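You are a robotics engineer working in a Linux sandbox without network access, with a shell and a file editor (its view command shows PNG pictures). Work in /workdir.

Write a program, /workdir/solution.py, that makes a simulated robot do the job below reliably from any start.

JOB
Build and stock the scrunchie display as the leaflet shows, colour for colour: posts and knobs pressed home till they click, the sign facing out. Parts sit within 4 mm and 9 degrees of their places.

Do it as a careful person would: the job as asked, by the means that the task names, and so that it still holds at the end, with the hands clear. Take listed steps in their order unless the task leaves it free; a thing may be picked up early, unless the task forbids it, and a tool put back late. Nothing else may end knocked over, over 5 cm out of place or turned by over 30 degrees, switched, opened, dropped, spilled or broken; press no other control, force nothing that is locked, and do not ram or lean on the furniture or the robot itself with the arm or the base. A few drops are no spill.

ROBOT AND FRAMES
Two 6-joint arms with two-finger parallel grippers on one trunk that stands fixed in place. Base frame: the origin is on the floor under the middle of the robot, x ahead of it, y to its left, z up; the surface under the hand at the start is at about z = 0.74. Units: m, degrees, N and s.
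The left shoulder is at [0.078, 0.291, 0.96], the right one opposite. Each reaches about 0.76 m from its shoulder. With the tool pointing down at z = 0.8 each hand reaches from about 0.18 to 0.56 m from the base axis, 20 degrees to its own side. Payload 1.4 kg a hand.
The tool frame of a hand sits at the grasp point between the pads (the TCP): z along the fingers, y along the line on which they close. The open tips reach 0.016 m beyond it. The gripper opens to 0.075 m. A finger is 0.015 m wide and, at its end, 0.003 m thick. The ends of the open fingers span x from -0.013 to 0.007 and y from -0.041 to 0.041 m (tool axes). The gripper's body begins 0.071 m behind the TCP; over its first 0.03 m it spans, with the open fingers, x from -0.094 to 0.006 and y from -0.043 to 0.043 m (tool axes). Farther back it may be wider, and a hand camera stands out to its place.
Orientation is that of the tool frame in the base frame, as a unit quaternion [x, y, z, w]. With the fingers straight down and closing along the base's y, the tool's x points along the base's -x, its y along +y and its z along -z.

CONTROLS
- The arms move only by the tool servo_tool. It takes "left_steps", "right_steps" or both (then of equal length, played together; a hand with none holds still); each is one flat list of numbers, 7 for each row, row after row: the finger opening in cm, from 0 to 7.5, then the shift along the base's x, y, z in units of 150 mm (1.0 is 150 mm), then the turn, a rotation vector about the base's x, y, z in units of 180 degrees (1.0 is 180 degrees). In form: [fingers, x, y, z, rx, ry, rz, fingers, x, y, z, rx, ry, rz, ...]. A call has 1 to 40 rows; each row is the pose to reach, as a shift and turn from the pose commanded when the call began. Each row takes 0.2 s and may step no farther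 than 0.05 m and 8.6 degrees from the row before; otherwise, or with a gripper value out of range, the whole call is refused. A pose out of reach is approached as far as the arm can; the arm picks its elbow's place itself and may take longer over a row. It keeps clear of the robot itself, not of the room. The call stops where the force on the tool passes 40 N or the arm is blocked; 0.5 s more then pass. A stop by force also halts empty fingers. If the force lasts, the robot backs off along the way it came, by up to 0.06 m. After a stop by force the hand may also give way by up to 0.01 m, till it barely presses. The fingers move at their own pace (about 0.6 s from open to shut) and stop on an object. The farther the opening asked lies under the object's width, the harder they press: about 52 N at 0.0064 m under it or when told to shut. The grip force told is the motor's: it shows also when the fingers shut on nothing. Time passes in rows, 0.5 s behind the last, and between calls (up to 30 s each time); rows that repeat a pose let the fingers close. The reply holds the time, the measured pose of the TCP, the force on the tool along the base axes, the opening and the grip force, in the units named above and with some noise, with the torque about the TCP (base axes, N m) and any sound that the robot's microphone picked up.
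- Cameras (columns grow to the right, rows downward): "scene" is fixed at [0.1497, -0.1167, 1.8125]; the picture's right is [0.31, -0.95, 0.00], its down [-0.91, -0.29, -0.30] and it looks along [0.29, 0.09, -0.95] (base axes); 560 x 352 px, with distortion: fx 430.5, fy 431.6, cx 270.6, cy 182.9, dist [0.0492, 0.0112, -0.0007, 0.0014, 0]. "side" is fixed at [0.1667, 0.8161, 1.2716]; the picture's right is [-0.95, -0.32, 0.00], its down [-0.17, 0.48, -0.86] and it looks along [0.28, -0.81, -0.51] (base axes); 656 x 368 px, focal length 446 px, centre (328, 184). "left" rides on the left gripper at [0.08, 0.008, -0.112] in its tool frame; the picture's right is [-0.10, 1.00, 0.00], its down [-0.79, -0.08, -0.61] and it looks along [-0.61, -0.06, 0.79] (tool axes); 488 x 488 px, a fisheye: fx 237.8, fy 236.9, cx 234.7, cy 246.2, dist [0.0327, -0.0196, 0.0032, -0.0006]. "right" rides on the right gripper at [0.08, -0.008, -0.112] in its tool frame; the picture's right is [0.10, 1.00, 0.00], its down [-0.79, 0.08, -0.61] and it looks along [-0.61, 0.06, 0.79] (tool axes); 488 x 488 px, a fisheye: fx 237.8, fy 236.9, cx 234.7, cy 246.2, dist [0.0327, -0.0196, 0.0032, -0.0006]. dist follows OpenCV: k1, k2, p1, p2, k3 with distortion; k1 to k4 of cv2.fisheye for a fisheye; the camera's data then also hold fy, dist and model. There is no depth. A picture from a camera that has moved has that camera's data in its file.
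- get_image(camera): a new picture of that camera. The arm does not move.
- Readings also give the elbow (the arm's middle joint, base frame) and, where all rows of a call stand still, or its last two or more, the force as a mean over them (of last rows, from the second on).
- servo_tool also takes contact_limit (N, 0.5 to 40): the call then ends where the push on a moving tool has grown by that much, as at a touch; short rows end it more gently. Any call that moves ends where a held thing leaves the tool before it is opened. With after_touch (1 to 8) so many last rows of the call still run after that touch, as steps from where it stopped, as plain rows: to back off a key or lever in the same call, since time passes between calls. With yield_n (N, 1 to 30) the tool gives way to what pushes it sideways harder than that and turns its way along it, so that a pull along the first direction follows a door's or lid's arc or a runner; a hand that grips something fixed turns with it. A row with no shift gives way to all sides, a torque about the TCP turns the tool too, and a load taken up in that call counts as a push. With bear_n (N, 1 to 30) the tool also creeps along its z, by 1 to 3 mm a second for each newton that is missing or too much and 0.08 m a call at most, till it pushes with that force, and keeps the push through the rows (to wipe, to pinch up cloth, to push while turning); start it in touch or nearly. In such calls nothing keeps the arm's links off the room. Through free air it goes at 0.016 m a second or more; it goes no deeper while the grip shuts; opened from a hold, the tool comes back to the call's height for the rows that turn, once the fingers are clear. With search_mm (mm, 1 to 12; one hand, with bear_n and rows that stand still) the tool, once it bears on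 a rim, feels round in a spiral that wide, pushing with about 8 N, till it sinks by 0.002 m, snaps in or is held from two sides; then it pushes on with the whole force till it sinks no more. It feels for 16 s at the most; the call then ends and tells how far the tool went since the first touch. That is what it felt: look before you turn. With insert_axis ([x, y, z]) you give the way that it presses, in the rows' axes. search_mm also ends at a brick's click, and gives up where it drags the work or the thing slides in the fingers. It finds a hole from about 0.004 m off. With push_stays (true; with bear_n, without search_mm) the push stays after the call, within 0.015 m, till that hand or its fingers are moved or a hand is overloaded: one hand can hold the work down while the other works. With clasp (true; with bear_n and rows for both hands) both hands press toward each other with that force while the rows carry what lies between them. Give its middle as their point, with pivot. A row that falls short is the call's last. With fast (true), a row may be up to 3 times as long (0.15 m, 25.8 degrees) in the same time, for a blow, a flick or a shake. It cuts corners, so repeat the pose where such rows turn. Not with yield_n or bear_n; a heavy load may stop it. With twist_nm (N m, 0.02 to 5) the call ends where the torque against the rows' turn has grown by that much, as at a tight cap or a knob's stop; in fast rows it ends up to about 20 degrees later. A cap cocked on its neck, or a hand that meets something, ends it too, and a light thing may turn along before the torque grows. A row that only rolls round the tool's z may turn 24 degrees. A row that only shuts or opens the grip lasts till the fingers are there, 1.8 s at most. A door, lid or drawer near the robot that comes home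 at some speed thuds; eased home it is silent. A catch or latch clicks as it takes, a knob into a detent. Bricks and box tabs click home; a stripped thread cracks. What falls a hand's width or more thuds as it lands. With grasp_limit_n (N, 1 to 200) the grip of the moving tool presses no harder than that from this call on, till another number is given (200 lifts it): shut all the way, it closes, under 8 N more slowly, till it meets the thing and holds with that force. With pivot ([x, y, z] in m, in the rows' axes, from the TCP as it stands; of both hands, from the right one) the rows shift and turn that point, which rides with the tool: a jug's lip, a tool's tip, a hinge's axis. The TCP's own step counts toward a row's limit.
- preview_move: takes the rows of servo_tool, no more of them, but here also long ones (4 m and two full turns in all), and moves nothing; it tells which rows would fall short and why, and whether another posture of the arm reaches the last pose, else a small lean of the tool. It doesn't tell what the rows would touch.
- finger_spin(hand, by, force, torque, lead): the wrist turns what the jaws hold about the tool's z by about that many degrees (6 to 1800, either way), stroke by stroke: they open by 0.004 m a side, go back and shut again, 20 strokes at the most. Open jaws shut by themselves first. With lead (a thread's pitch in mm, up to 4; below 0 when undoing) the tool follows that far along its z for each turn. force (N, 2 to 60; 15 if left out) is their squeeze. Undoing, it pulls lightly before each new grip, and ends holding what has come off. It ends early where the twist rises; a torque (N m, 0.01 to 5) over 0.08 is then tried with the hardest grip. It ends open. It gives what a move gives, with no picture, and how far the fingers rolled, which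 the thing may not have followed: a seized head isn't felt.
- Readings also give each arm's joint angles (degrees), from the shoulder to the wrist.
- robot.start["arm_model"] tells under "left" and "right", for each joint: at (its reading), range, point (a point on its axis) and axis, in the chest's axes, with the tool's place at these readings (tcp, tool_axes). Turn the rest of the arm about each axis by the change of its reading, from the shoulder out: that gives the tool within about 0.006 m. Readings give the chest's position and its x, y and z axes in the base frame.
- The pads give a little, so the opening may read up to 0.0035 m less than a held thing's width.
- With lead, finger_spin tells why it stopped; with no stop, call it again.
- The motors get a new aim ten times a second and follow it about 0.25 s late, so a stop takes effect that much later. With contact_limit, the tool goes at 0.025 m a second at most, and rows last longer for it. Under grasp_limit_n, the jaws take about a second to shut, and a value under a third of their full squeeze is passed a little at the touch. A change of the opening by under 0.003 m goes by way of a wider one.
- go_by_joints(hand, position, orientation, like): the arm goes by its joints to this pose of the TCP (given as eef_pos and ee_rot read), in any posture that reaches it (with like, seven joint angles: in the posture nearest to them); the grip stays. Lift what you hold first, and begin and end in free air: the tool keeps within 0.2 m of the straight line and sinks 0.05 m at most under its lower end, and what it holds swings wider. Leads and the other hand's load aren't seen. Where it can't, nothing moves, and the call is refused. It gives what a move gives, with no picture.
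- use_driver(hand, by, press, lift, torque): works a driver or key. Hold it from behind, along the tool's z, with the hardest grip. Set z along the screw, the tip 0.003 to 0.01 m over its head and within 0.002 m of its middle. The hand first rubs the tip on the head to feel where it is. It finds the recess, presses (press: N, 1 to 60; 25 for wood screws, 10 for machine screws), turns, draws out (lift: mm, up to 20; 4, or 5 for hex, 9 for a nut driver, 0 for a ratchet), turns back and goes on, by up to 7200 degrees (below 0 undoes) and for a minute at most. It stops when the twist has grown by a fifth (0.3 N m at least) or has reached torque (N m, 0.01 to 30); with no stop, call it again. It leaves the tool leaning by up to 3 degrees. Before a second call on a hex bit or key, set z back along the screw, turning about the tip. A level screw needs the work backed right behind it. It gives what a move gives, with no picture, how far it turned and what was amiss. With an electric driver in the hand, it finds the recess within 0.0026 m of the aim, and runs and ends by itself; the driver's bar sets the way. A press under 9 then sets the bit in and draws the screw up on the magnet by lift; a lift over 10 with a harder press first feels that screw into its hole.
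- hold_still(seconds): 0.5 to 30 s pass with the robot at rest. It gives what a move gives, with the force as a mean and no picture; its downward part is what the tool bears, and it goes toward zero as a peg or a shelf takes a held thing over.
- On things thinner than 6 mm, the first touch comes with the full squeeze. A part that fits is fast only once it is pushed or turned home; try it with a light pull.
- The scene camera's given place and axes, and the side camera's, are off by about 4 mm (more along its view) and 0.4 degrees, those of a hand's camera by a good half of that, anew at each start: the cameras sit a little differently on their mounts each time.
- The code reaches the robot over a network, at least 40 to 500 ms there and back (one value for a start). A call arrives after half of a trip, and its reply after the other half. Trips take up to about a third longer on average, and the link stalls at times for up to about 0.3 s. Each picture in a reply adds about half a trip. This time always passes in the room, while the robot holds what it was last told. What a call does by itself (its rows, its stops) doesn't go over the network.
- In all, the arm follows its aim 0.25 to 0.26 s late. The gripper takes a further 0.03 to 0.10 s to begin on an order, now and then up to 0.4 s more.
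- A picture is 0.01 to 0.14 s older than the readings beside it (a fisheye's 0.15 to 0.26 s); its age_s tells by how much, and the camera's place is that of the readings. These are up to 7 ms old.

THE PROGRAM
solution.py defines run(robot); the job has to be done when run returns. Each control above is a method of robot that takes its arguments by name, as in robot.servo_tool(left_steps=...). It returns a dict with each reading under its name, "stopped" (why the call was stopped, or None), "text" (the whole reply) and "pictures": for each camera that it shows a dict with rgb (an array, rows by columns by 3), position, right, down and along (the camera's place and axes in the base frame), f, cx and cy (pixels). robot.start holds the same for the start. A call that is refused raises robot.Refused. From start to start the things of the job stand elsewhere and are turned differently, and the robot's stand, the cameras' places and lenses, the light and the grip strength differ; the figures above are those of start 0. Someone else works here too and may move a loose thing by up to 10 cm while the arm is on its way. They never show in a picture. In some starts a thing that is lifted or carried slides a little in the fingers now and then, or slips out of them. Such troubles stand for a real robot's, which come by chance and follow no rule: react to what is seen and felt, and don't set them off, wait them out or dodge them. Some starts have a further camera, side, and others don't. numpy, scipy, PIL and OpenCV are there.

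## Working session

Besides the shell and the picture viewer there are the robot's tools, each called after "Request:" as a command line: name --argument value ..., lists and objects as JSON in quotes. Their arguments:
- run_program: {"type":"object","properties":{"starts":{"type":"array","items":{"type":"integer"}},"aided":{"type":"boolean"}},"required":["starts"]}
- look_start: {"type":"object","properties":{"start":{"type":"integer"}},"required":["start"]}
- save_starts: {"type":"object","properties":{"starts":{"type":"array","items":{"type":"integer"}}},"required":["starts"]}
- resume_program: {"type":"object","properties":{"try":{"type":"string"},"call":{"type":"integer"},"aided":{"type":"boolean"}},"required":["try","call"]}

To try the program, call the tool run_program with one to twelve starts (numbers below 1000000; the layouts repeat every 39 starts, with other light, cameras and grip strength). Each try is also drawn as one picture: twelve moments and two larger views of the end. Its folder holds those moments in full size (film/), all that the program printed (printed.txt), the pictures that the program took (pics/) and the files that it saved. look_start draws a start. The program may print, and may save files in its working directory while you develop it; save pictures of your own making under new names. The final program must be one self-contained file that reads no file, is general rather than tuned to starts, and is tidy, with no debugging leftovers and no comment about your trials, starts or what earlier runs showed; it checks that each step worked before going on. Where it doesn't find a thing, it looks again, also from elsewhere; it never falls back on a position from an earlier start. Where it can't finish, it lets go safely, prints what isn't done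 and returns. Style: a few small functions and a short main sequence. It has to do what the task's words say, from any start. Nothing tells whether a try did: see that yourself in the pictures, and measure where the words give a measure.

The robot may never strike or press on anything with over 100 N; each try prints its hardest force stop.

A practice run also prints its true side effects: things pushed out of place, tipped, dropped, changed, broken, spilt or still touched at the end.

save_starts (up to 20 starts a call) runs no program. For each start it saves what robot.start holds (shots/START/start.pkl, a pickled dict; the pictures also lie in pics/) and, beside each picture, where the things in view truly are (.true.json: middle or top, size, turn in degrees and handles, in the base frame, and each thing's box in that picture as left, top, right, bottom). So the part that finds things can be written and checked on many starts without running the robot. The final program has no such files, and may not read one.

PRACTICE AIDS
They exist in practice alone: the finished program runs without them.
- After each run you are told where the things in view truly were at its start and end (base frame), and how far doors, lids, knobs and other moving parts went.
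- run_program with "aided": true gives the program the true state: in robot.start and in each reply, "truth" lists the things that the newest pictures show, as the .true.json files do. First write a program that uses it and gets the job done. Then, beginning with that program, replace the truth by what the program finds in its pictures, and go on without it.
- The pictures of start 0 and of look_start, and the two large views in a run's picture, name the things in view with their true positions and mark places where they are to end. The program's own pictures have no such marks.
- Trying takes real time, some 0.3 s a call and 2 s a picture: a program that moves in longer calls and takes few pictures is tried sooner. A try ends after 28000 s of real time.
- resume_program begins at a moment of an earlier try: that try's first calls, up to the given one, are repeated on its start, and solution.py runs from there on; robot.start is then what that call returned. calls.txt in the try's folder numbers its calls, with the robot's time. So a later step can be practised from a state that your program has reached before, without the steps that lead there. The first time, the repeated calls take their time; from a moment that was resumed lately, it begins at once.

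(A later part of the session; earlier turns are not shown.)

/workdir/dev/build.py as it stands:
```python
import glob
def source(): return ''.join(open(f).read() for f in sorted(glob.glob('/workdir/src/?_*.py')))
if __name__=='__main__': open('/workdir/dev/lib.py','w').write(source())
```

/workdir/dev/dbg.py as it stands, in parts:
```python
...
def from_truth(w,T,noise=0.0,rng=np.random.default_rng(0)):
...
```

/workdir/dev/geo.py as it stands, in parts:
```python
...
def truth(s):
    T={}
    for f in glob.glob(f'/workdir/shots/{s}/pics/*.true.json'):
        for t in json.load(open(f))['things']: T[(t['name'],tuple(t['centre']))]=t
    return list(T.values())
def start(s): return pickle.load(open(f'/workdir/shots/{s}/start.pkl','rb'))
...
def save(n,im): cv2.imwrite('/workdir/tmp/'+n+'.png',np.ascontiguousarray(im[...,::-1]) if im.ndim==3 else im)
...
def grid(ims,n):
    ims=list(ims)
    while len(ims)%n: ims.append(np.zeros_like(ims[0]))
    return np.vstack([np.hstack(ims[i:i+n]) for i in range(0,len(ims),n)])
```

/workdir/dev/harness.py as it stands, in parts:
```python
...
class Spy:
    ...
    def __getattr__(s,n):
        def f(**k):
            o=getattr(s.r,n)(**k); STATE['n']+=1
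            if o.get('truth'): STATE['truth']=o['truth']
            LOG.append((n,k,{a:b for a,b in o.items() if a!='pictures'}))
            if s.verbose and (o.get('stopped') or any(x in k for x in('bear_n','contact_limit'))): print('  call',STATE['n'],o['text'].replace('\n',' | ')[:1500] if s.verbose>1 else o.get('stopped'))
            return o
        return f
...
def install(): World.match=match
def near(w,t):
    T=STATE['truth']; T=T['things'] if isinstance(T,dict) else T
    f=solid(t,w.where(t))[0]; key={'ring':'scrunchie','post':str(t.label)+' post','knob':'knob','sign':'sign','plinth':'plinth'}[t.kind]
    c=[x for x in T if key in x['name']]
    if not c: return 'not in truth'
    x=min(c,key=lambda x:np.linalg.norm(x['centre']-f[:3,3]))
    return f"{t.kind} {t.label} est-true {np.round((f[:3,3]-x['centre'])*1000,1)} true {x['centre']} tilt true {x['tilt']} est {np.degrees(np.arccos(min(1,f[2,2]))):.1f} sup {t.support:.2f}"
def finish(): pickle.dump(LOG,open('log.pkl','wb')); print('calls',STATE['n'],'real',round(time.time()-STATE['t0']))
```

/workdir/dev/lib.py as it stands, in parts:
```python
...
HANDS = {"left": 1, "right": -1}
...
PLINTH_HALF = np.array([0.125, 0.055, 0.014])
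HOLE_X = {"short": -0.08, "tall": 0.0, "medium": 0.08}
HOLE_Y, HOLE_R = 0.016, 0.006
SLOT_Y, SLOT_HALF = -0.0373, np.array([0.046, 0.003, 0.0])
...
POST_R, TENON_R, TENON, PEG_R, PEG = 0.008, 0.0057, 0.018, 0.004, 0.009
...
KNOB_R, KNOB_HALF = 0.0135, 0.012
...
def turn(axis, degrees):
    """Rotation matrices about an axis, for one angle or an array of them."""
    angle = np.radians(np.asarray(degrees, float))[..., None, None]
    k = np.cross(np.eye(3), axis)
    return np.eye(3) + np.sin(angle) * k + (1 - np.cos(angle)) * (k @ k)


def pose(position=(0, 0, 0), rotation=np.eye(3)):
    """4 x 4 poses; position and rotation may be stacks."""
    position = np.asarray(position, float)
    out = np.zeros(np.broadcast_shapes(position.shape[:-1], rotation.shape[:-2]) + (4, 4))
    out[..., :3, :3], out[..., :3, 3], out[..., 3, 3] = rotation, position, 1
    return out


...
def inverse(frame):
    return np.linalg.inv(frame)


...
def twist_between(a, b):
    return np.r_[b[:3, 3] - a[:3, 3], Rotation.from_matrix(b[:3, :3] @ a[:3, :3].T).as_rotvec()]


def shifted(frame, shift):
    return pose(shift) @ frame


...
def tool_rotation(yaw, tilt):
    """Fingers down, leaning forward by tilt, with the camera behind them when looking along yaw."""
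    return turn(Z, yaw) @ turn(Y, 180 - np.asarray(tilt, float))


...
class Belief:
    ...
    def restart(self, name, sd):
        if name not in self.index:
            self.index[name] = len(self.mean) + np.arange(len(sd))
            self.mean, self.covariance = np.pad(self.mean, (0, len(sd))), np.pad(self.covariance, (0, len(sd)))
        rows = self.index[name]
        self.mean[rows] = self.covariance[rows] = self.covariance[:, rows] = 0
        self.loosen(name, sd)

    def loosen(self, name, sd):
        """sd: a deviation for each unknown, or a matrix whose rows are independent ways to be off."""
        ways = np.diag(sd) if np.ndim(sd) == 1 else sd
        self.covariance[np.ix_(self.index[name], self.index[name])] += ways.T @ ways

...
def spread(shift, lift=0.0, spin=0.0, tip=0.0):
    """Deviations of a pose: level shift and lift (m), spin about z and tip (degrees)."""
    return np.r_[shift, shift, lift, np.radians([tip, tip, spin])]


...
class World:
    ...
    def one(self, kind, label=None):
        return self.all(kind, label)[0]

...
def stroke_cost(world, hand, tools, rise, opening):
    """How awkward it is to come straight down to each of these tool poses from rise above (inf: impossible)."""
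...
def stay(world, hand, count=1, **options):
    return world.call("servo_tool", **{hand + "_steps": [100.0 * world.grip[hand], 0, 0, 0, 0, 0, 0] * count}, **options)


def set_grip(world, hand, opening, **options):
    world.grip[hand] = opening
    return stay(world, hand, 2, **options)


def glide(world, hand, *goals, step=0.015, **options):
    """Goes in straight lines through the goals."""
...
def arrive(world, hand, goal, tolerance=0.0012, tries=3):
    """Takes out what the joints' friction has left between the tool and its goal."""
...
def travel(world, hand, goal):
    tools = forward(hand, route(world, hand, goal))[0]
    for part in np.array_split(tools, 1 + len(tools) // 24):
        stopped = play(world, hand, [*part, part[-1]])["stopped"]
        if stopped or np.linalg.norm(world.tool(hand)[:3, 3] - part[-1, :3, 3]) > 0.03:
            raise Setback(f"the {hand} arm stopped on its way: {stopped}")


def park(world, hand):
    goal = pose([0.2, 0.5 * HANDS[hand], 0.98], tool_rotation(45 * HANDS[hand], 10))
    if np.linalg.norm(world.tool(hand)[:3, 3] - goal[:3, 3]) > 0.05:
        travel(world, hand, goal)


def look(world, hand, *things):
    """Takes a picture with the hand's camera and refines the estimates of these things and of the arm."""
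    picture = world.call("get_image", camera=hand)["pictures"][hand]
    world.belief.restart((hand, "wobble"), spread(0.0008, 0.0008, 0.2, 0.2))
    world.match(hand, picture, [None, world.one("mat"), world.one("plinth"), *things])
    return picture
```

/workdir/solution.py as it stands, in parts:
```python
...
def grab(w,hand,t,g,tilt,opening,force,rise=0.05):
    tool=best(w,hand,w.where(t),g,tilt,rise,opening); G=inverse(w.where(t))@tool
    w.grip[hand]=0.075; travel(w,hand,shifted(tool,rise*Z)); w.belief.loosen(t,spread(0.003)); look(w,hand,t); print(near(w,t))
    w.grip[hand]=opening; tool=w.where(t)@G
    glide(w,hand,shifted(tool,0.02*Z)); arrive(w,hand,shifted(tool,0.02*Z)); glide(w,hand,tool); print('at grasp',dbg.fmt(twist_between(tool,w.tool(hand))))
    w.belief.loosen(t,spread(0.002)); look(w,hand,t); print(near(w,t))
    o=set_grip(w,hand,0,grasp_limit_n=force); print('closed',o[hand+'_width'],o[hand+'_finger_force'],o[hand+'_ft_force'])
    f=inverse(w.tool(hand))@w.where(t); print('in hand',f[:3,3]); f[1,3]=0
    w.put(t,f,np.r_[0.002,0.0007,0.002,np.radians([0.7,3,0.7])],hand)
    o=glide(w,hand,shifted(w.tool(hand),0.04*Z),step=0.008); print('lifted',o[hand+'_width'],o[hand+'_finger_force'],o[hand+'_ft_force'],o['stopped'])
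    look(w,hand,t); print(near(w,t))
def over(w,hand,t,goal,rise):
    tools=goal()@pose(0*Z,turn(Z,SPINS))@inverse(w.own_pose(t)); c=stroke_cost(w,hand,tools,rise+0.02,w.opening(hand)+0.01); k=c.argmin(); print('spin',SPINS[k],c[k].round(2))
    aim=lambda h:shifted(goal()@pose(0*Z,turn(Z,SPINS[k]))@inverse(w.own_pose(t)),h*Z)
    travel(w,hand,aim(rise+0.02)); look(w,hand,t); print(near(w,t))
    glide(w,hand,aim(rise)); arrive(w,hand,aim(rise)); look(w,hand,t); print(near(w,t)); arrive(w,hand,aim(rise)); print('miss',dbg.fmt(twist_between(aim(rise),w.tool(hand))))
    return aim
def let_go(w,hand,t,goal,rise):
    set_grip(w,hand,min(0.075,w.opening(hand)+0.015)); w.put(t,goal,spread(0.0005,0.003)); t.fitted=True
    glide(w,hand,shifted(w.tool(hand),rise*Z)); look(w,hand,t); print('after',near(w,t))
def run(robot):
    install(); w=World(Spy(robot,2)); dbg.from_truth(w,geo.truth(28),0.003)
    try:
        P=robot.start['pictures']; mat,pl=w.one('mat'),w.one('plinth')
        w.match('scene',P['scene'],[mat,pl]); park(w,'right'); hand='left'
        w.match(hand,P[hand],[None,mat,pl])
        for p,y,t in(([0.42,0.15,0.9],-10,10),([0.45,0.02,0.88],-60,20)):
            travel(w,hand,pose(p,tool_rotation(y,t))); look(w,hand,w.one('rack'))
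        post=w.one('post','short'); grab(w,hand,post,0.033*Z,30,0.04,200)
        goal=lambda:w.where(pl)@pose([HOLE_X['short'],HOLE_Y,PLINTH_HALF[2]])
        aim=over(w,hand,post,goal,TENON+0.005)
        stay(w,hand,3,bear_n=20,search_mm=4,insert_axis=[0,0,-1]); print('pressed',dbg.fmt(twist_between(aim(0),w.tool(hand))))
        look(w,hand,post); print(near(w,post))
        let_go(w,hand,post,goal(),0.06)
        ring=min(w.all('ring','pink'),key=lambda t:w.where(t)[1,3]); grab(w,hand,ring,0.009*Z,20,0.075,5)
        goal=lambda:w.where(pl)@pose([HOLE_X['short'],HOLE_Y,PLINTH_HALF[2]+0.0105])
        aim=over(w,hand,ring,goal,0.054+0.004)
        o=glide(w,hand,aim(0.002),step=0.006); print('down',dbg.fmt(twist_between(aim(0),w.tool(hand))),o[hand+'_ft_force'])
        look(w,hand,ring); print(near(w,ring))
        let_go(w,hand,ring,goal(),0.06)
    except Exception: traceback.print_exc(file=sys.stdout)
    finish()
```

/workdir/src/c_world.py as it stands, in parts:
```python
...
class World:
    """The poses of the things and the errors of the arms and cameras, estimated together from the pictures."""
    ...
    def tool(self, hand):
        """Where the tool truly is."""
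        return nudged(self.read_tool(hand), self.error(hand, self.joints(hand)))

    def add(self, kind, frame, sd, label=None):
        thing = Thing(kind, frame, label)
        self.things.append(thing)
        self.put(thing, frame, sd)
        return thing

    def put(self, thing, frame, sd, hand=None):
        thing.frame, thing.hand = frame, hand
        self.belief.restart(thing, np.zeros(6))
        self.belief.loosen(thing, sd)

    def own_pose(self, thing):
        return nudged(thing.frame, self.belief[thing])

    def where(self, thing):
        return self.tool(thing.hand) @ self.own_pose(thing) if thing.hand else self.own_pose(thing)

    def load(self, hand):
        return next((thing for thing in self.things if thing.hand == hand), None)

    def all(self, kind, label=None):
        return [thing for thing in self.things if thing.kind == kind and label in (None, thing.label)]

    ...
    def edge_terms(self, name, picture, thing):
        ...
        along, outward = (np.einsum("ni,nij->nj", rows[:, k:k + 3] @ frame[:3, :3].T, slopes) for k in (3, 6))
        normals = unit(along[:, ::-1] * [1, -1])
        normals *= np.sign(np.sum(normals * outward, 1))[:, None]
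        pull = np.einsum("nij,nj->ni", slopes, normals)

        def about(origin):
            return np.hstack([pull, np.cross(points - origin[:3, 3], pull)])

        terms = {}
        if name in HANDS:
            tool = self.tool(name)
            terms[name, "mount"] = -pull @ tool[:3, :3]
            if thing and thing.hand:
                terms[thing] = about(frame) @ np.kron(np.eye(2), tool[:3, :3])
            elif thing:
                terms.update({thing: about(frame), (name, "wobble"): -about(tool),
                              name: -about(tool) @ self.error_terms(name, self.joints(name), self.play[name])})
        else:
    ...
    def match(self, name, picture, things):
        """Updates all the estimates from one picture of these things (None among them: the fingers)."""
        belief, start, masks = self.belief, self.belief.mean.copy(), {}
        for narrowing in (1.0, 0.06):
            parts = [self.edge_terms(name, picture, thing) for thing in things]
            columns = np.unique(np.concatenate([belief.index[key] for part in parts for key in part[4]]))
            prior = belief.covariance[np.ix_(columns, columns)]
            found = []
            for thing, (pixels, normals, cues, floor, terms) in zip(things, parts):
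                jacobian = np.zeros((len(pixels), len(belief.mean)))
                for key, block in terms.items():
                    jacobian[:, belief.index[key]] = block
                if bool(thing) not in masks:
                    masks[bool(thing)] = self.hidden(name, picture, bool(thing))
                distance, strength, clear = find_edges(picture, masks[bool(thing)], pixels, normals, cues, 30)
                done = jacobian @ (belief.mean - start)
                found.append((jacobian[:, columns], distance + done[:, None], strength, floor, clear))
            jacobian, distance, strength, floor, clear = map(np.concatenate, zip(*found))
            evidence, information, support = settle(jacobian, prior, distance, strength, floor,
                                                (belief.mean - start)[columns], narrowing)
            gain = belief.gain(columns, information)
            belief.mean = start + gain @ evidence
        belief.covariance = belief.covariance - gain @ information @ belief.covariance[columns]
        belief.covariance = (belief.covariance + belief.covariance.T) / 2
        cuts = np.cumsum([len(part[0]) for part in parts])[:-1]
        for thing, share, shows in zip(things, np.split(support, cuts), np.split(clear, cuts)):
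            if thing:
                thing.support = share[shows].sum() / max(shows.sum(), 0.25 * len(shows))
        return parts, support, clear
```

Request:
run_program --starts '[28]' --aided true

```text
start 28: the program ran to its end; ended at 78 s after 50 calls; force stops 0; side effects: none; picture: runs/006_start28/film.png
truly, at the start (base frame, m): display plinth middle [0.422, 0.03, 0.766], turned -90.0 degrees; pink sample scrunchie middle [0.318, 0.401, 0.758], turned 11.0 degrees; green sample scrunchie middle [0.408, -0.154, 0.762], turned -140.0 degrees; green sample scrunchie middle [0.436, 0.308, 0.762], turned -10.0 degrees; cream sample scrunchie middle [0.431, -0.242, 0.762], turned 57.0 degrees; pink sample scrunchie middle [0.539, 0.232, 0.762], turned 138.0 degrees; gold sample scrunchie middle [0.323, -0.189, 0.762], turned -79.0 degrees; gold sample scrunchie middle [0.452, 0.209, 0.762], turned 83.0 degrees; green sample scrunchie middle [0.571, -0.279, 0.762], turned 26.0 degrees; cream sample scrunchie middle [0.313, 0.099, 0.762], turned -44.0 degrees; name sign middle [0.567, -0.095, 0.778], turned -90.0 degrees; short post middle [0.567, 0.07, 0.79], turned -90.0 degrees; post knob middle [0.469, -0.314, 0.764], turned -83.0 degrees; tall post middle [0.567, 0.01, 0.81], turned -90.0 degrees; post knob middle [0.363, -0.371, 0.752], turned 16.0 degrees; medium post middle [0.567, 0.13, 0.8], turned -90.0 degrees
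truly, at the end (base frame, m): display plinth middle [0.422, 0.03, 0.766], turned -90.0 degrees; pink sample scrunchie middle [0.318, 0.401, 0.758], turned 11.0 degrees; green sample scrunchie middle [0.408, -0.154, 0.762], turned -140.0 degrees; green sample scrunchie middle [0.436, 0.308, 0.762], turned -10.0 degrees; cream sample scrunchie middle [0.431, -0.242, 0.762], turned 57.0 degrees; pink sample scrunchie middle [0.439, 0.109, 0.79], turned -131.0 degrees; gold sample scrunchie middle [0.323, -0.189, 0.762], turned -79.0 degrees; gold sample scrunchie middle [0.452, 0.209, 0.762], turned 83.0 degrees; green sample scrunchie middle [0.571, -0.279, 0.762], turned 26.0 degrees; cream sample scrunchie middle [0.313, 0.099, 0.762], turned -44.0 degrees; name sign middle [0.567, -0.095, 0.778], turned -90.0 degrees; short post middle [0.438, 0.11, 0.798], turned -48.0 degrees; post knob middle [0.469, -0.314, 0.764], turned -83.0 degrees; tall post middle [0.567, 0.01, 0.81], turned -90.0 degrees; post knob middle [0.363, -0.371, 0.752], turned 16.0 degrees; medium post middle [0.567, 0.13, 0.8], turned -90.0 degrees
-2.4 -1.8] true [0.437, 0.115, 0.844] tilt true 2 est 0.9 sup 0.78
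post short est-true [ 1.4 -2.2 -2.7] true [0.435, 0.11, 0.822] tilt true 2 est 1.1 sup 0.76
miss [-0.9  1.  -0.7][-0.09  0.13  0.03]
  call 27 time: 43.0 | left_eef_pos: [0.4423, 0.1035, 0.8239] | left_ee_rot: [0.277, 0.907, -0.073, 0.309] | left_ft_force: [0.2, -0.3, -2.1] | left_mean force: [-2.27, 0.89, 6.79] | left_torque: [-0.06, -0.09, 0.02] | left_width: 0.0139 | left_finger_force: 52.5 | left_joint angles: [27.1, 23.5, 0.0, 119.5, 0.1, 88.1, -6.2] | left_elbow: [0.1718, 0.243, 1.2021] | right_eef_pos: [0.1989, -0.5004, 0.9782] | right_ee_rot: [0.382, 0.92, -0.034, 0.079] | right_ft_force: [-0.3, 0.1, 0.1] | right_mean force: [0.48, -0.24, 0.32] | right_torque: [-0.02, -0.02, 0.02] | right_width: 0.075 | right_finger_force: 0.1 | right_joint angles: [-54.5, -5.7, 0.0, 109.5, 66.5, 88.5, -9.4] | right_elbow: [0.0559, -0.2951, 1.2231] | left joints allow a turn about the tool's z of: [110.0, -130.0] | the left tool went since the first touch: [0.0022, -0.0025, -0.0162] | chest position: [0.0001, -0.0001, 0.9599] | chest axes: [[1.0, 0.0, -0.0001], [0.0, 1.0, 0.0], [0.0001, 0.0, 1.0]] | heard: snap | stopped in row 3 (left hand): it sank and bears again, or is held from two sides; the commanded pose is now the measured one
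pressed [ 2.9 -3.3 -2.4][-1.09 -0.91 -0.66]
post short est-true [ 2.2 -3.8 -2.2] true [0.438, 0.11, 0.798] tilt true 0 est 1.3 sup 0.56
after post short est-true [-1.5 -0.9 -0.7] true [0.438, 0.11, 0.798] tilt true 0 est 0.0 sup 0.81
spin -10.0 3.27
ring pink est-true [-3.8  1.8  0. ] true [0.539, 0.232, 0.762] tilt true 0 est 0.0 sup 0.82
at grasp [ 0.4  0.7 -0.4][ 0.06 -0.28  0.18]
ring pink est-true [-4.5  2.3  0. ] true [0.539, 0.232, 0.762] tilt true 0 est 0.0 sup 0.83
closed 0.0531 5.8 [-1.4, -0.4, 0.0]
in hand [ 0.0032 -0.0004  0.0066]
lifted 0.0531 6.1 [0.0, 0.9, -0.9] None
ring pink est-true [-4.8  2.5  1.3] true [0.535, 0.233, 0.794] tilt true 1 est 0.2 sup 0.84
spin -180.0 inf
ring pink est-true [-4.  -1.   0.6] true [0.442, 0.115, 0.87] tilt true 1 est 1.3 sup 0.78
ring pink est-true [-2.8 -0.6  0.7] true [0.438, 0.111, 0.848] tilt true 2 est 0.6 sup 0.78
miss [-0.1  0.6  0.2][ 0.56 -0.04  0.04]
down [ 1.1 -0.6  5.8][-0.12 -0.21  0.23] [0.0, -0.4, 0.8]
ring pink est-true [-2.9 -0.5  0.8] true [0.439, 0.109, 0.795] tilt true 2 est 0.3 sup 0.70
after ring pink est-true [-3.5  0.5 -0.4] true [0.439, 0.109, 0.79] tilt true 0 est 0.0 sup 0.77
calls 50 real 131
```

```bash
cd /workdir/runs/006_start28; head -12 printed.txt | cut -c1-300; ls ov; export OMP_NUM_THREADS=1; python -c "
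import sys; sys.path.insert(0,'/workdir/dev')
from geo import *
fs=sorted(glob.glob('ov/*left.jpg'))
ims=[cv2.imread(f)[150:750,180:780,::-1] for f in fs]
save('a',grid(ims[3:9],3)); save('b',grid(ims[9:],4))
"
```

```text
spin -70.0 1.31
post short est-true [ 0.2 -0.7  0. ] true [0.567, 0.07, 0.79] tilt true 0 est 0.0 sup 0.78
at grasp [3.7 1.6 9. ][-0.23 -0.92  0.08]
post short est-true [ 0.4 -0.6  0. ] true [0.567, 0.07, 0.79] tilt true 0 est 0.0 sup 0.83
closed 0.0139 52.0 [-1.2, -0.1, 0.7]
in hand [ 0.0198 -0.0026  0.0346]
lifted 0.0139 52.2 [0.0, 0.3, -1.6] None
post short est-true [ 0.3 -1.4 -0.5] true [0.568, 0.071, 0.82] tilt true 1 est 2.9 sup 0.76
spin 130.0 0.0
post short est-true [ 1.8 -2.4 -1.8] true [0.437, 0.115, 0.844] tilt true 2 est 0.9 sup 0.78
post short est-true [ 1.4 -2.2 -2.7] true [0.435, 0.11, 0.822] tilt true 2 est 1.1 sup 0.76
miss [-0.9  1.  -0.7][-0.09  0.13  0.03]
000_scene.jpg
001_left.jpg
003_left.jpg
005_left.jpg
007_left.jpg
013_left.jpg
016_left.jpg
018_left.jpg
023_left.jpg
028_left.jpg
031_left.jpg
033_left.jpg
037_left.jpg
040_left.jpg
042_left.jpg
045_left.jpg
047_left.jpg
050_left.jpg
```

View /workdir/tmp/a.png

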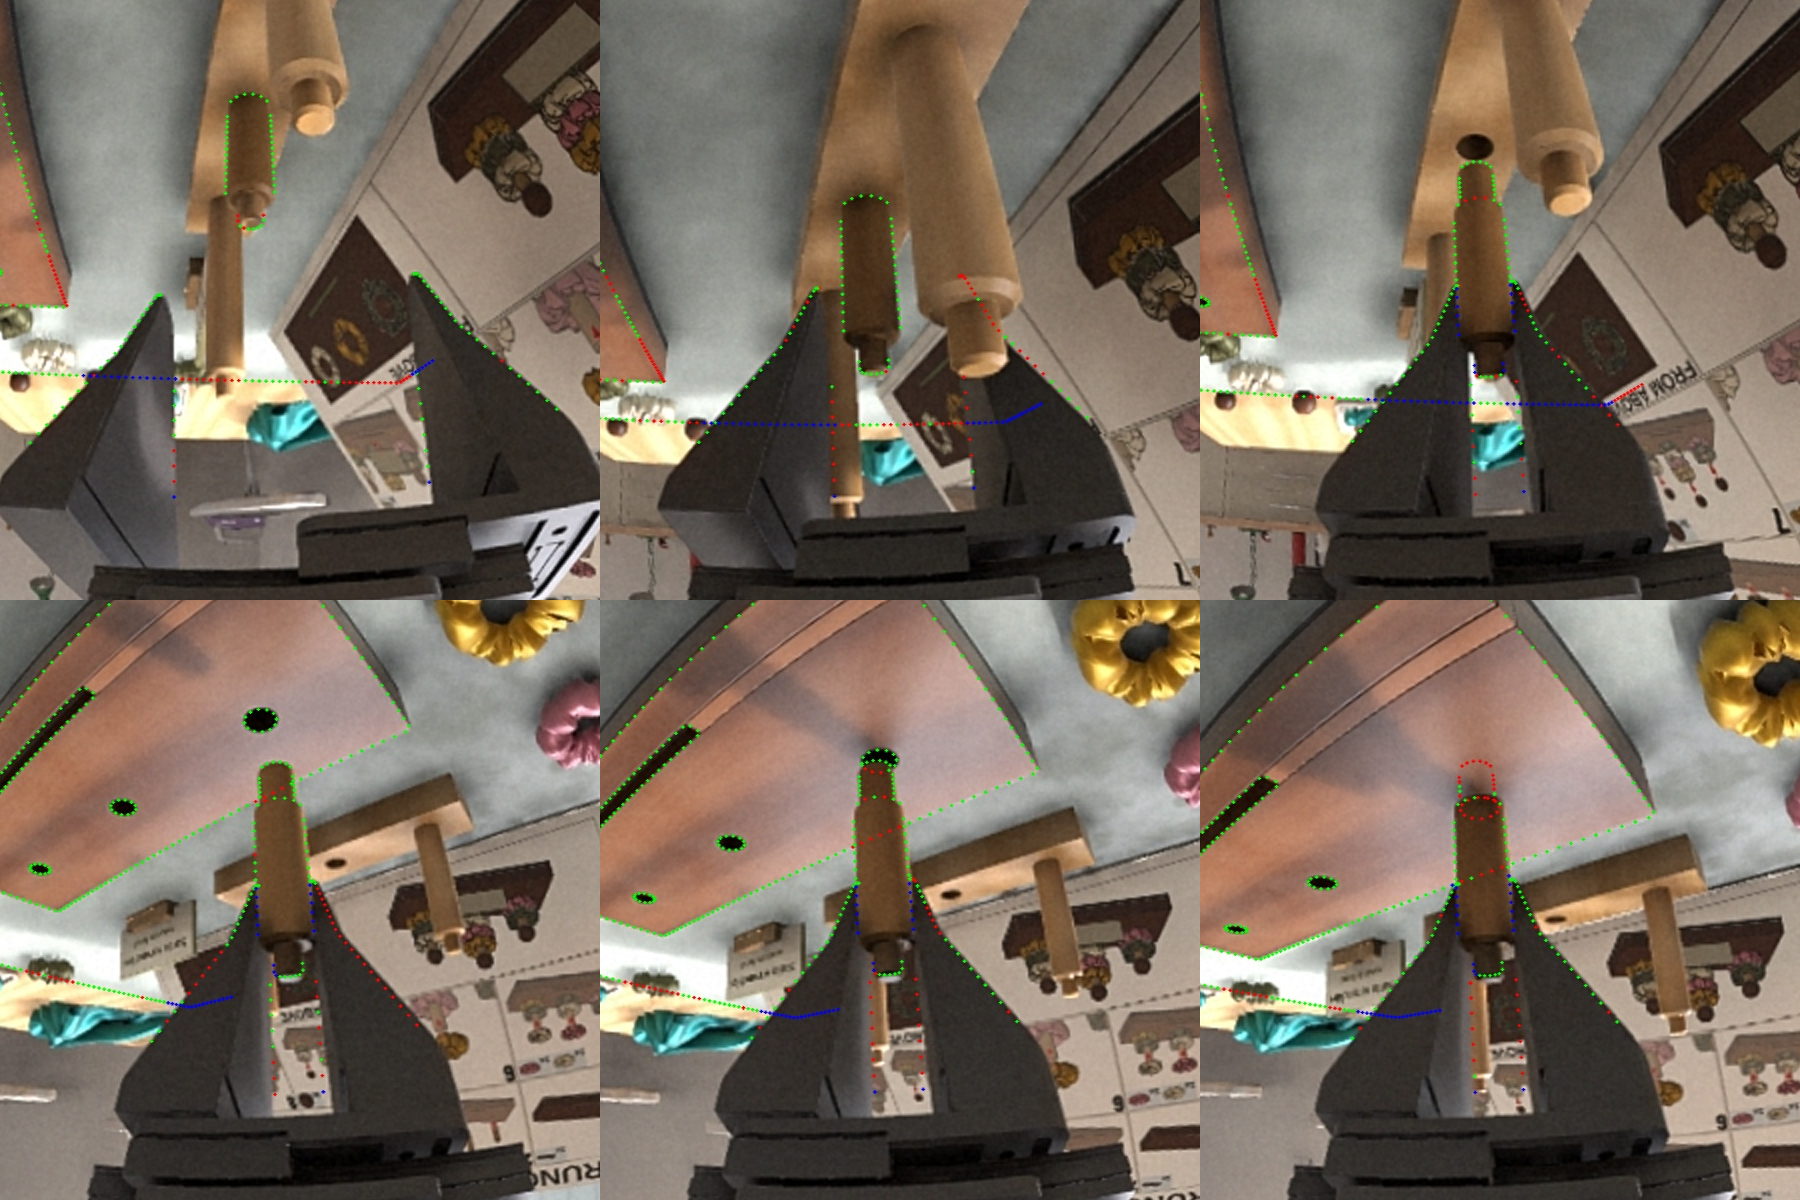

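View /workdir/tmp/b.png

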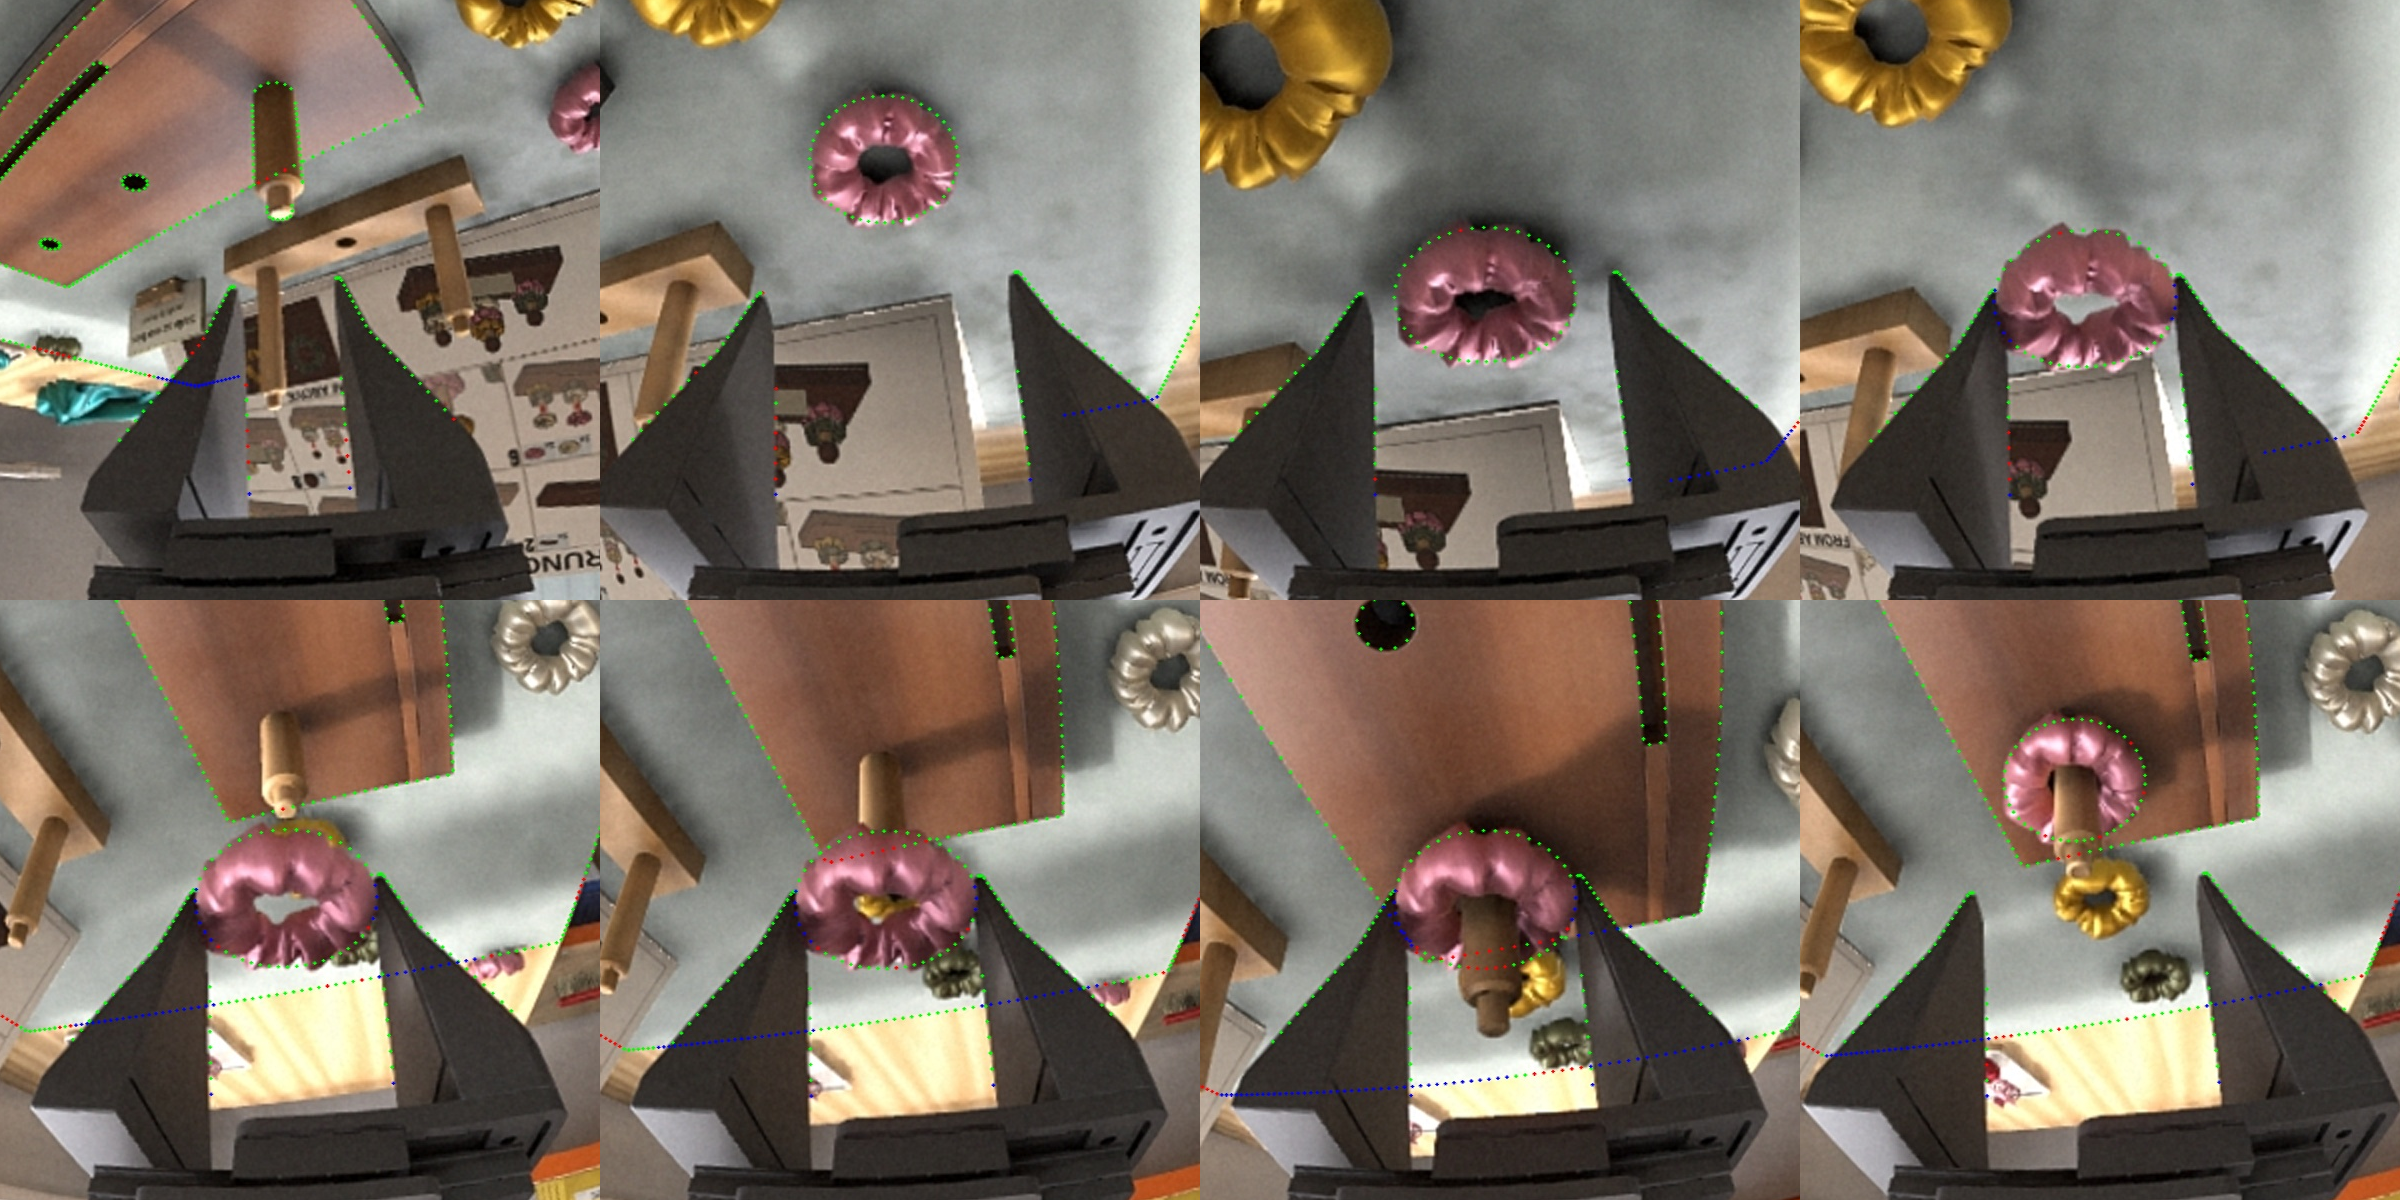

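```bash
cd /workdir/dev; export OMP_NUM_THREADS=1 OPENBLAS_NUM_THREADS=1; cat > t7.py <<'EOF'
from dbg import *
for s in range(39):
    class F: start=geo.start(s)
    w=World(F); from_truth(w,geo.truth(s)); sign=w.one('sign'); S=w.where(sign); pl=w.where(w.one('plinth'))
    goal=pl@pose([0,SLOT_Y,0.014+0.0225-0.012])
    res=[]
    for hand in HANDS:
        for cock in range(0,50,3):
            fam=[(x,side,t) for x in(-0.03,0,0.03) for side in(0,180) for t in(-20,-10,0,10,20,30,40,50)]
            G=np.array([pose([x,0,0.022],turn(Z,side)@tool_rotation(0,t)) for x,side,t in fam])
            pivot=pose(0.0225*Z); C=pivot@pose(0*Z,turn(X,cock))@inverse(pivot)
            c=stroke_cost(w,hand,S@C@G,0.03,0.035); 
            if np.isfinite(c).any():
                w.things.remove(sign); p=stroke_cost(w,hand,goal@G,0.03,0.02); w.things.append(sign)
                res.append((hand,cock,fam[c.argmin()],'direct' if np.isfinite(c+p).any() else '-')); break
    print(s,S[:3,3].round(3),pl[:2,3].round(2),round(np.degrees(np.arctan2(pl[1,0],pl[0,0]))),res)
EOF
python t7.py
```

```text
0 [ 0.517 -0.095  0.778] [0.35 0.07] 10 [('left', 6, (-0.03, 0, 30), 'direct'), ('right', 0, (0, 180, 20), 'direct')]
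1 [0.617 0.005 0.778] [0.46 0.1 ] -84 [('left', 18, (-0.03, 0, 30), 'direct'), ('right', 12, (0.03, 180, 50), 'direct')]
2 [ 0.567 -0.095  0.778] [0.43 0.06] 104 [('left', 18, (-0.03, 0, 30), '-'), ('right', 0, (0, 180, 50), '-')]
3 [ 0.567 -0.145  0.778] [ 0.44 -0.06] 102 [('left', 27, (-0.03, 0, 30), '-'), ('right', 0, (-0.03, 180, 50), 'direct')]
4 [ 0.57  -0.087  0.778] [0.4  0.07] -91 [('left', 18, (-0.03, 0, 30), 'direct'), ('right', 0, (0, 180, 50), 'direct')]
5 [ 0.517 -0.095  0.778] [0.37 0.03] -90 [('left', 6, (-0.03, 0, 30), 'direct'), ('right', 0, (-0.03, 180, 30), 'direct')]
6 [ 0.467 -0.145  0.778] [ 0.32 -0.02] -90 [('left', 3, (-0.03, 0, 30), 'direct'), ('right', 0, (0.03, 180, -10), 'direct')]
7 [ 0.567 -0.145  0.778] [ 0.42 -0.02] -90 [('left', 27, (-0.03, 0, 30), 'direct'), ('right', 0, (-0.03, 180, 50), 'direct')]
8 [ 0.517 -0.045  0.778] [0.38 0.07] -90 [('left', 0, (-0.03, 0, 30), 'direct'), ('right', 0, (-0.03, 180, 50), 'direct')]
9 [ 0.617 -0.095  0.778] [0.43 0.07] 36 [('left', 30, (-0.03, 0, 30), 'direct'), ('right', 9, (0.03, 180, 50), '-')]
10 [ 0.611 -0.194  0.778] [ 0.46 -0.07] -89 [('right', 9, (-0.03, 180, 50), 'direct')]
11 [ 0.617 -0.145  0.778] [ 0.37 -0.04] -86 [('right', 9, (-0.03, 180, 50), 'direct')]
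12 [ 0.507 -0.051  0.778] [0.36 0.08] -90 [('left', 0, (-0.03, 0, 30), 'direct'), ('right', 0, (-0.03, 180, 30), 'direct')]
13 [0.567 0.005 0.778] [0.42 0.13] -90 [('left', 6, (-0.03, 0, 30), 'direct'), ('right', 0, (0.03, 180, 50), 'direct')]
14 [ 0.567 -0.095  0.778] [0.48 0.  ] 92 [('left', 18, (-0.03, 0, 30), '-'), ('right', 0, (-0.03, 180, 50), '-')]
15 [ 0.511 -0.112  0.778] [ 0.35 -0.02] -167 [('left', 6, (-0.03, 0, 30), '-'), ('right', 0, (-0.03, 180, 20), 'direct')]
16 [0.517 0.005 0.778] [0.37 0.13] -90 [('left', 0, (-0.03, 0, 20), 'direct'), ('right', 0, (-0.03, 180, 50), 'direct')]
17 [ 0.617 -0.195  0.778] [ 0.47 -0.07] -90 [('right', 9, (-0.03, 180, 50), 'direct')]
18 [ 0.517 -0.145  0.778] [ 0.42 -0.01] 85 [('left', 15, (-0.03, 0, 30), '-'), ('right', 0, (-0.03, 180, 20), 'direct')]
19 [ 0.517 -0.045  0.778] [0.34 0.14] 2 [('left', 0, (-0.03, 0, 30), 'direct'), ('right', 0, (0, 180, 50), 'direct')]
20 [ 0.567 -0.195  0.778] [ 0.42 -0.04] -102 [('right', 0, (-0.03, 180, 50), 'direct')]
21 [0.517 0.005 0.778] [0.3  0.12] -70 [('left', 0, (-0.03, 0, 20), 'direct'), ('right', 0, (0, 180, 50), 'direct')]
22 [ 0.617 -0.095  0.778] [0.47 0.03] -90 [('left', 30, (-0.03, 0, 30), 'direct'), ('right', 9, (0.03, 180, 50), 'direct')]
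23 [ 0.518 -0.05   0.778] [0.37 0.07] -88 [('left', 0, (-0.03, 0, 30), 'direct'), ('right', 0, (-0.03, 180, 50), 'direct')]
24 [ 0.617 -0.145  0.778] [ 0.45 -0.01] 159 [('right', 9, (-0.03, 180, 50), 'direct')]
25 [ 0.617 -0.045  0.778] [0.52 0.11] -89 [('left', 24, (-0.03, 0, 30), 'direct'), ('right', 9, (0.03, 180, 50), 'direct')]
26 [ 0.517 -0.145  0.778] [ 0.34 -0.04] -132 [('left', 15, (-0.03, 0, 30), 'direct'), ('right', 0, (-0.03, 180, 20), 'direct')]
27 [ 0.564 -0.059  0.778] [0.39 0.11] 178 [('left', 12, (-0.03, 0, 30), '-'), ('right', 0, (0.03, 180, 50), 'direct')]
28 [ 0.567 -0.095  0.778] [0.42 0.03] -90 [('left', 18, (-0.03, 0, 30), 'direct'), ('right', 0, (-0.03, 180, 50), 'direct')]
29 [ 0.667 -0.045  0.778] [0.5  0.18] 179 [('right', 24, (0.03, 180, 50), '-')]
30 [ 0.617 -0.095  0.778] [0.47 0.03] -90 [('left', 30, (-0.03, 0, 30), 'direct'), ('right', 9, (0.03, 180, 50), 'direct')]
31 [ 0.517 -0.145  0.778] [0.34 0.02] 13 [('left', 15, (-0.03, 0, 30), 'direct'), ('right', 0, (-0.03, 180, 20), 'direct')]
32 [ 0.517 -0.195  0.778] [ 0.32 -0.04] 93 [('left', 27, (-0.03, 0, 30), '-'), ('right', 0, (-0.03, 180, 20), 'direct')]
33 [ 0.567 -0.145  0.778] [ 0.42 -0.02] -90 [('left', 27, (-0.03, 0, 30), 'direct'), ('right', 0, (-0.03, 180, 50), 'direct')]
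34 [ 0.57  -0.103  0.778] [0.44 0.08] -80 [('left', 21, (-0.03, 0, 30), 'direct'), ('right', 0, (0, 180, 50), 'direct')]
35 [ 0.517 -0.095  0.778] [0.42 0.05] 96 [('left', 6, (-0.03, 0, 30), '-'), ('right', 0, (0, 180, 20), '-')]
36 [ 0.567 -0.195  0.778] [ 0.4  -0.06] -92 [('right', 0, (-0.03, 180, 50), 'direct')]
37 [ 0.617 -0.095  0.778] [0.47 0.03] -90 [('left', 30, (-0.03, 0, 30), 'direct'), ('right', 9, (0.03, 180, 50), 'direct')]
38 [ 0.521 -0.098  0.778] [0.39 0.  ] 65 [('left', 6, (-0.03, 0, 30), '-'), ('right', 0, (-0.03, 180, 30), 'direct')]
```

```bash
cd /workdir; python - <<'EOF'
p='/workdir/src/c_world.py'; s=open(p).read()
s=s.replace('''        terms = {}
        if name in HANDS:''','''        terms = {(thing, "swell"): np.hypot(0.3, 0.0002 * np.linalg.norm(pull, axis=1))[:, None]} if thing else {}
        if name in HANDS:''')
s=s.replace('''        belief, start, masks = self.belief, self.belief.mean.copy(), {}
''','''        for thing in filter(None, things):
            self.belief.restart((thing, "swell"), [1.0])
        belief, start, masks = self.belief, self.belief.mean.copy(), {}
''')
s=s.replace('''                done = jacobian @ (belief.mean - start)
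''','''                done = jacobian @ (belief.mean - start) - (terms[thing, "swell"] @ belief[thing, "swell"] if thing else 0)
''')
s=s.replace('''        self.things.append(thing)
''','''        self.things.append(thing)
        self.belief.restart((thing, "swell"), [1.0])
''')
open(p,'w').write(s)
s=open('/workdir/solution.py').read()
s=s[:s.index('def run(robot)')]
s=s.replace("glide(w,hand,tool); print('at grasp'","glide(w,hand,tool); arrive(w,hand,tool,0.0015); print('at grasp'")
s+='''
def sign_job(w,cock,x,tilt,force):
    hand='right'; sign=w.one('sign'); pl=w.one('plinth'); pivot=pose(0.0225*Z); C=pivot@pose(0*Z,turn(X,cock))@inverse(pivot)
    G=pose([x,0,0.02],turn(Z,180)@tool_rotation(0,tilt)); tool=lambda:w.where(sign)@C@G
    w.grip[hand]=0.04; travel(w,hand,shifted(tool(),0.04*Z)); w.belief.loosen(sign,spread(0.003,0,1)); look(w,hand,sign); print(near(w,sign))
    glide(w,hand,tool()); arrive(w,hand,tool()); print('at grasp',dbg.fmt(twist_between(tool(),w.tool(hand)))); look(w,hand,sign); print(near(w,sign))
    o=set_grip(w,hand,0,grasp_limit_n=force); print('closed',o[hand+'_width'],o[hand+'_finger_force'],o[hand+'_ft_force'])
    look(w,hand); print(near(w,sign))
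    f=inverse(w.tool(hand))@w.where(sign)@C; f[1,3]=0
    w.put(sign,f,np.r_[0.003,0.0007,0.003,np.radians([1,4,1])],hand)
    o=glide(w,hand,shifted(w.tool(hand),0.035*Z),step=0.005); print('lifted',o[hand+'_width'],o[hand+'_finger_force'],o[hand+'_ft_force'],o['stopped'])
    o=set_grip(w,hand,0,grasp_limit_n=30); print('closed',o[hand+'_width'],o[hand+'_finger_force'],o[hand+'_ft_force'])
    look(w,hand,sign); print(near(w,sign))
    aim=lambda h:w.where(pl)@pose([0,SLOT_Y,0.014+0.0225+h])@inverse(w.own_pose(sign))
    travel(w,hand,aim(0.03)); look(w,hand,sign); print(near(w,sign))
    glide(w,hand,aim(0.005)); arrive(w,hand,aim(0.005)); look(w,hand,sign); print(near(w,sign)); arrive(w,hand,aim(0.005)); print('miss',dbg.fmt(twist_between(aim(0.005),w.tool(hand))))
    stay(w,hand,3,bear_n=8,search_mm=4,insert_axis=[0,0,-1]); print('pressed',dbg.fmt(twist_between(aim(0),w.tool(hand))))
    look(w,hand,sign); print(near(w,sign))
    let_go(w,hand,sign,w.where(sign),0.05)
def run(robot):
    install(); w=World(Spy(robot,2)); dbg.from_truth(w,geo.truth(22),0.003)
    try:
        P=robot.start['pictures']; mat,pl=w.one('mat'),w.one('plinth')
        w.match('scene',P['scene'],[mat,pl]); park(w,'left'); hand='right'
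        w.match(hand,P[hand],[None,mat,pl])
        for p,y,t in(([0.42,-0.15,0.9],10,10),([0.45,0.0,0.88],60,20)):
            travel(w,hand,pose(p,tool_rotation(y,t))); look(w,hand,w.one('rack'))
        sign_job(w,9,0.03,50,10)
        post=w.one('post','tall'); grab(w,hand,post,0.055*Z,45,0.04,200)
        goal=lambda:w.where(pl)@pose([HOLE_X['tall'],HOLE_Y,PLINTH_HALF[2]])
        aim=over(w,hand,post,goal,TENON+0.005)
        stay(w,hand,3,bear_n=20,search_mm=4,insert_axis=[0,0,-1]); print('pressed',dbg.fmt(twist_between(aim(0),w.tool(hand))))
        let_go(w,hand,post,goal(),0.06)
        knob=max(w.all('knob'),key=lambda t:w.where(t)[1,3]); grab(w,hand,knob,0.006*Z,20,0.05,200)
        goal=lambda:w.where(pl)@pose([HOLE_X['tall'],HOLE_Y,PLINTH_HALF[2]+0.093-PEG+KNOB_HALF])
        aim=over(w,hand,knob,goal,PEG+0.005)
        stay(w,hand,3,bear_n=20,search_mm=4,insert_axis=[0,0,-1]); print('pressed',dbg.fmt(twist_between(aim(0),w.tool(hand))))
        look(w,hand,knob); print(near(w,knob))
        let_go(w,hand,knob,goal(),0.06)
    except Exception: traceback.print_exc(file=sys.stdout)
    finish()
'''
open('/workdir/solution.py','w').write(s)
p='/workdir/dev/harness.py'; s=open(p).read()
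s=s.replace("""o['text'].replace('\\n',' | ')[:1500] if s.verbose>1 else o.get('stopped'))""","""[l for l in o['text'].split('\\n') if any(x in l for x in('heard','stopped','went'))],o.get('left_mean force' if 'left_steps' in k else 'right_mean force'))""")
s=s.replace("(o.get('stopped') or any","(o.get('stopped') or 'heard' in o.get('text','') or any")
open(p,'w').write(s)
EOF
cd dev; python build.py; python -c "
import pickle
L=pickle.load(open('../runs/006_start28/log.pkl','rb')); print({k:v for k,v in L[26][2].items() if k not in('truth','text')})"
```

```text
{'stopped': 'stopped in row 3 (left hand): it sank and bears again, or is held from two sides; the commanded pose is now the measured one', 'time': 43.0, 'left_eef_pos': [0.4423, 0.1035, 0.8239], 'left_ee_rot': [0.277, 0.907, -0.073, 0.309], 'left_ft_force': [0.2, -0.3, -2.1], 'left_mean force': [-2.27, 0.89, 6.79], 'left_torque': [-0.06, -0.09, 0.02], 'left_width': 0.0139, 'left_finger_force': 52.5, 'left_joint angles': [27.1, 23.5, 0.0, 119.5, 0.1, 88.1, -6.2], 'left_elbow': [0.1718, 0.243, 1.2021], 'right_eef_pos': [0.1989, -0.5004, 0.9782], 'right_ee_rot': [0.382, 0.92, -0.034, 0.079], 'right_ft_force': [-0.3, 0.1, 0.1], 'right_mean force': [0.48, -0.24, 0.32], 'right_torque': [-0.02, -0.02, 0.02], 'right_width': 0.075, 'right_finger_force': 0.1, 'right_joint angles': [-54.5, -5.7, 0.0, 109.5, 66.5, 88.5, -9.4], 'right_elbow': [0.0559, -0.2951, 1.2231], "left joints allow a turn about the tool's z of": [110.0, -130.0], 'the left tool went since the first touch': [0.0022, -0.0025, -0.0162], 'chest position': [0.0001, -0.0001, 0.9599], 'chest axes': [[1.0, 0.0, -0.0001], [0.0, 1.0, 0.0], [0.0001, 0.0, 1.0]], 'heard': 'snap', 'stopped in row 3 (left hand)': 'it sank and bears again, or is held from two sides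; the commanded pose is now the measured one'}
```

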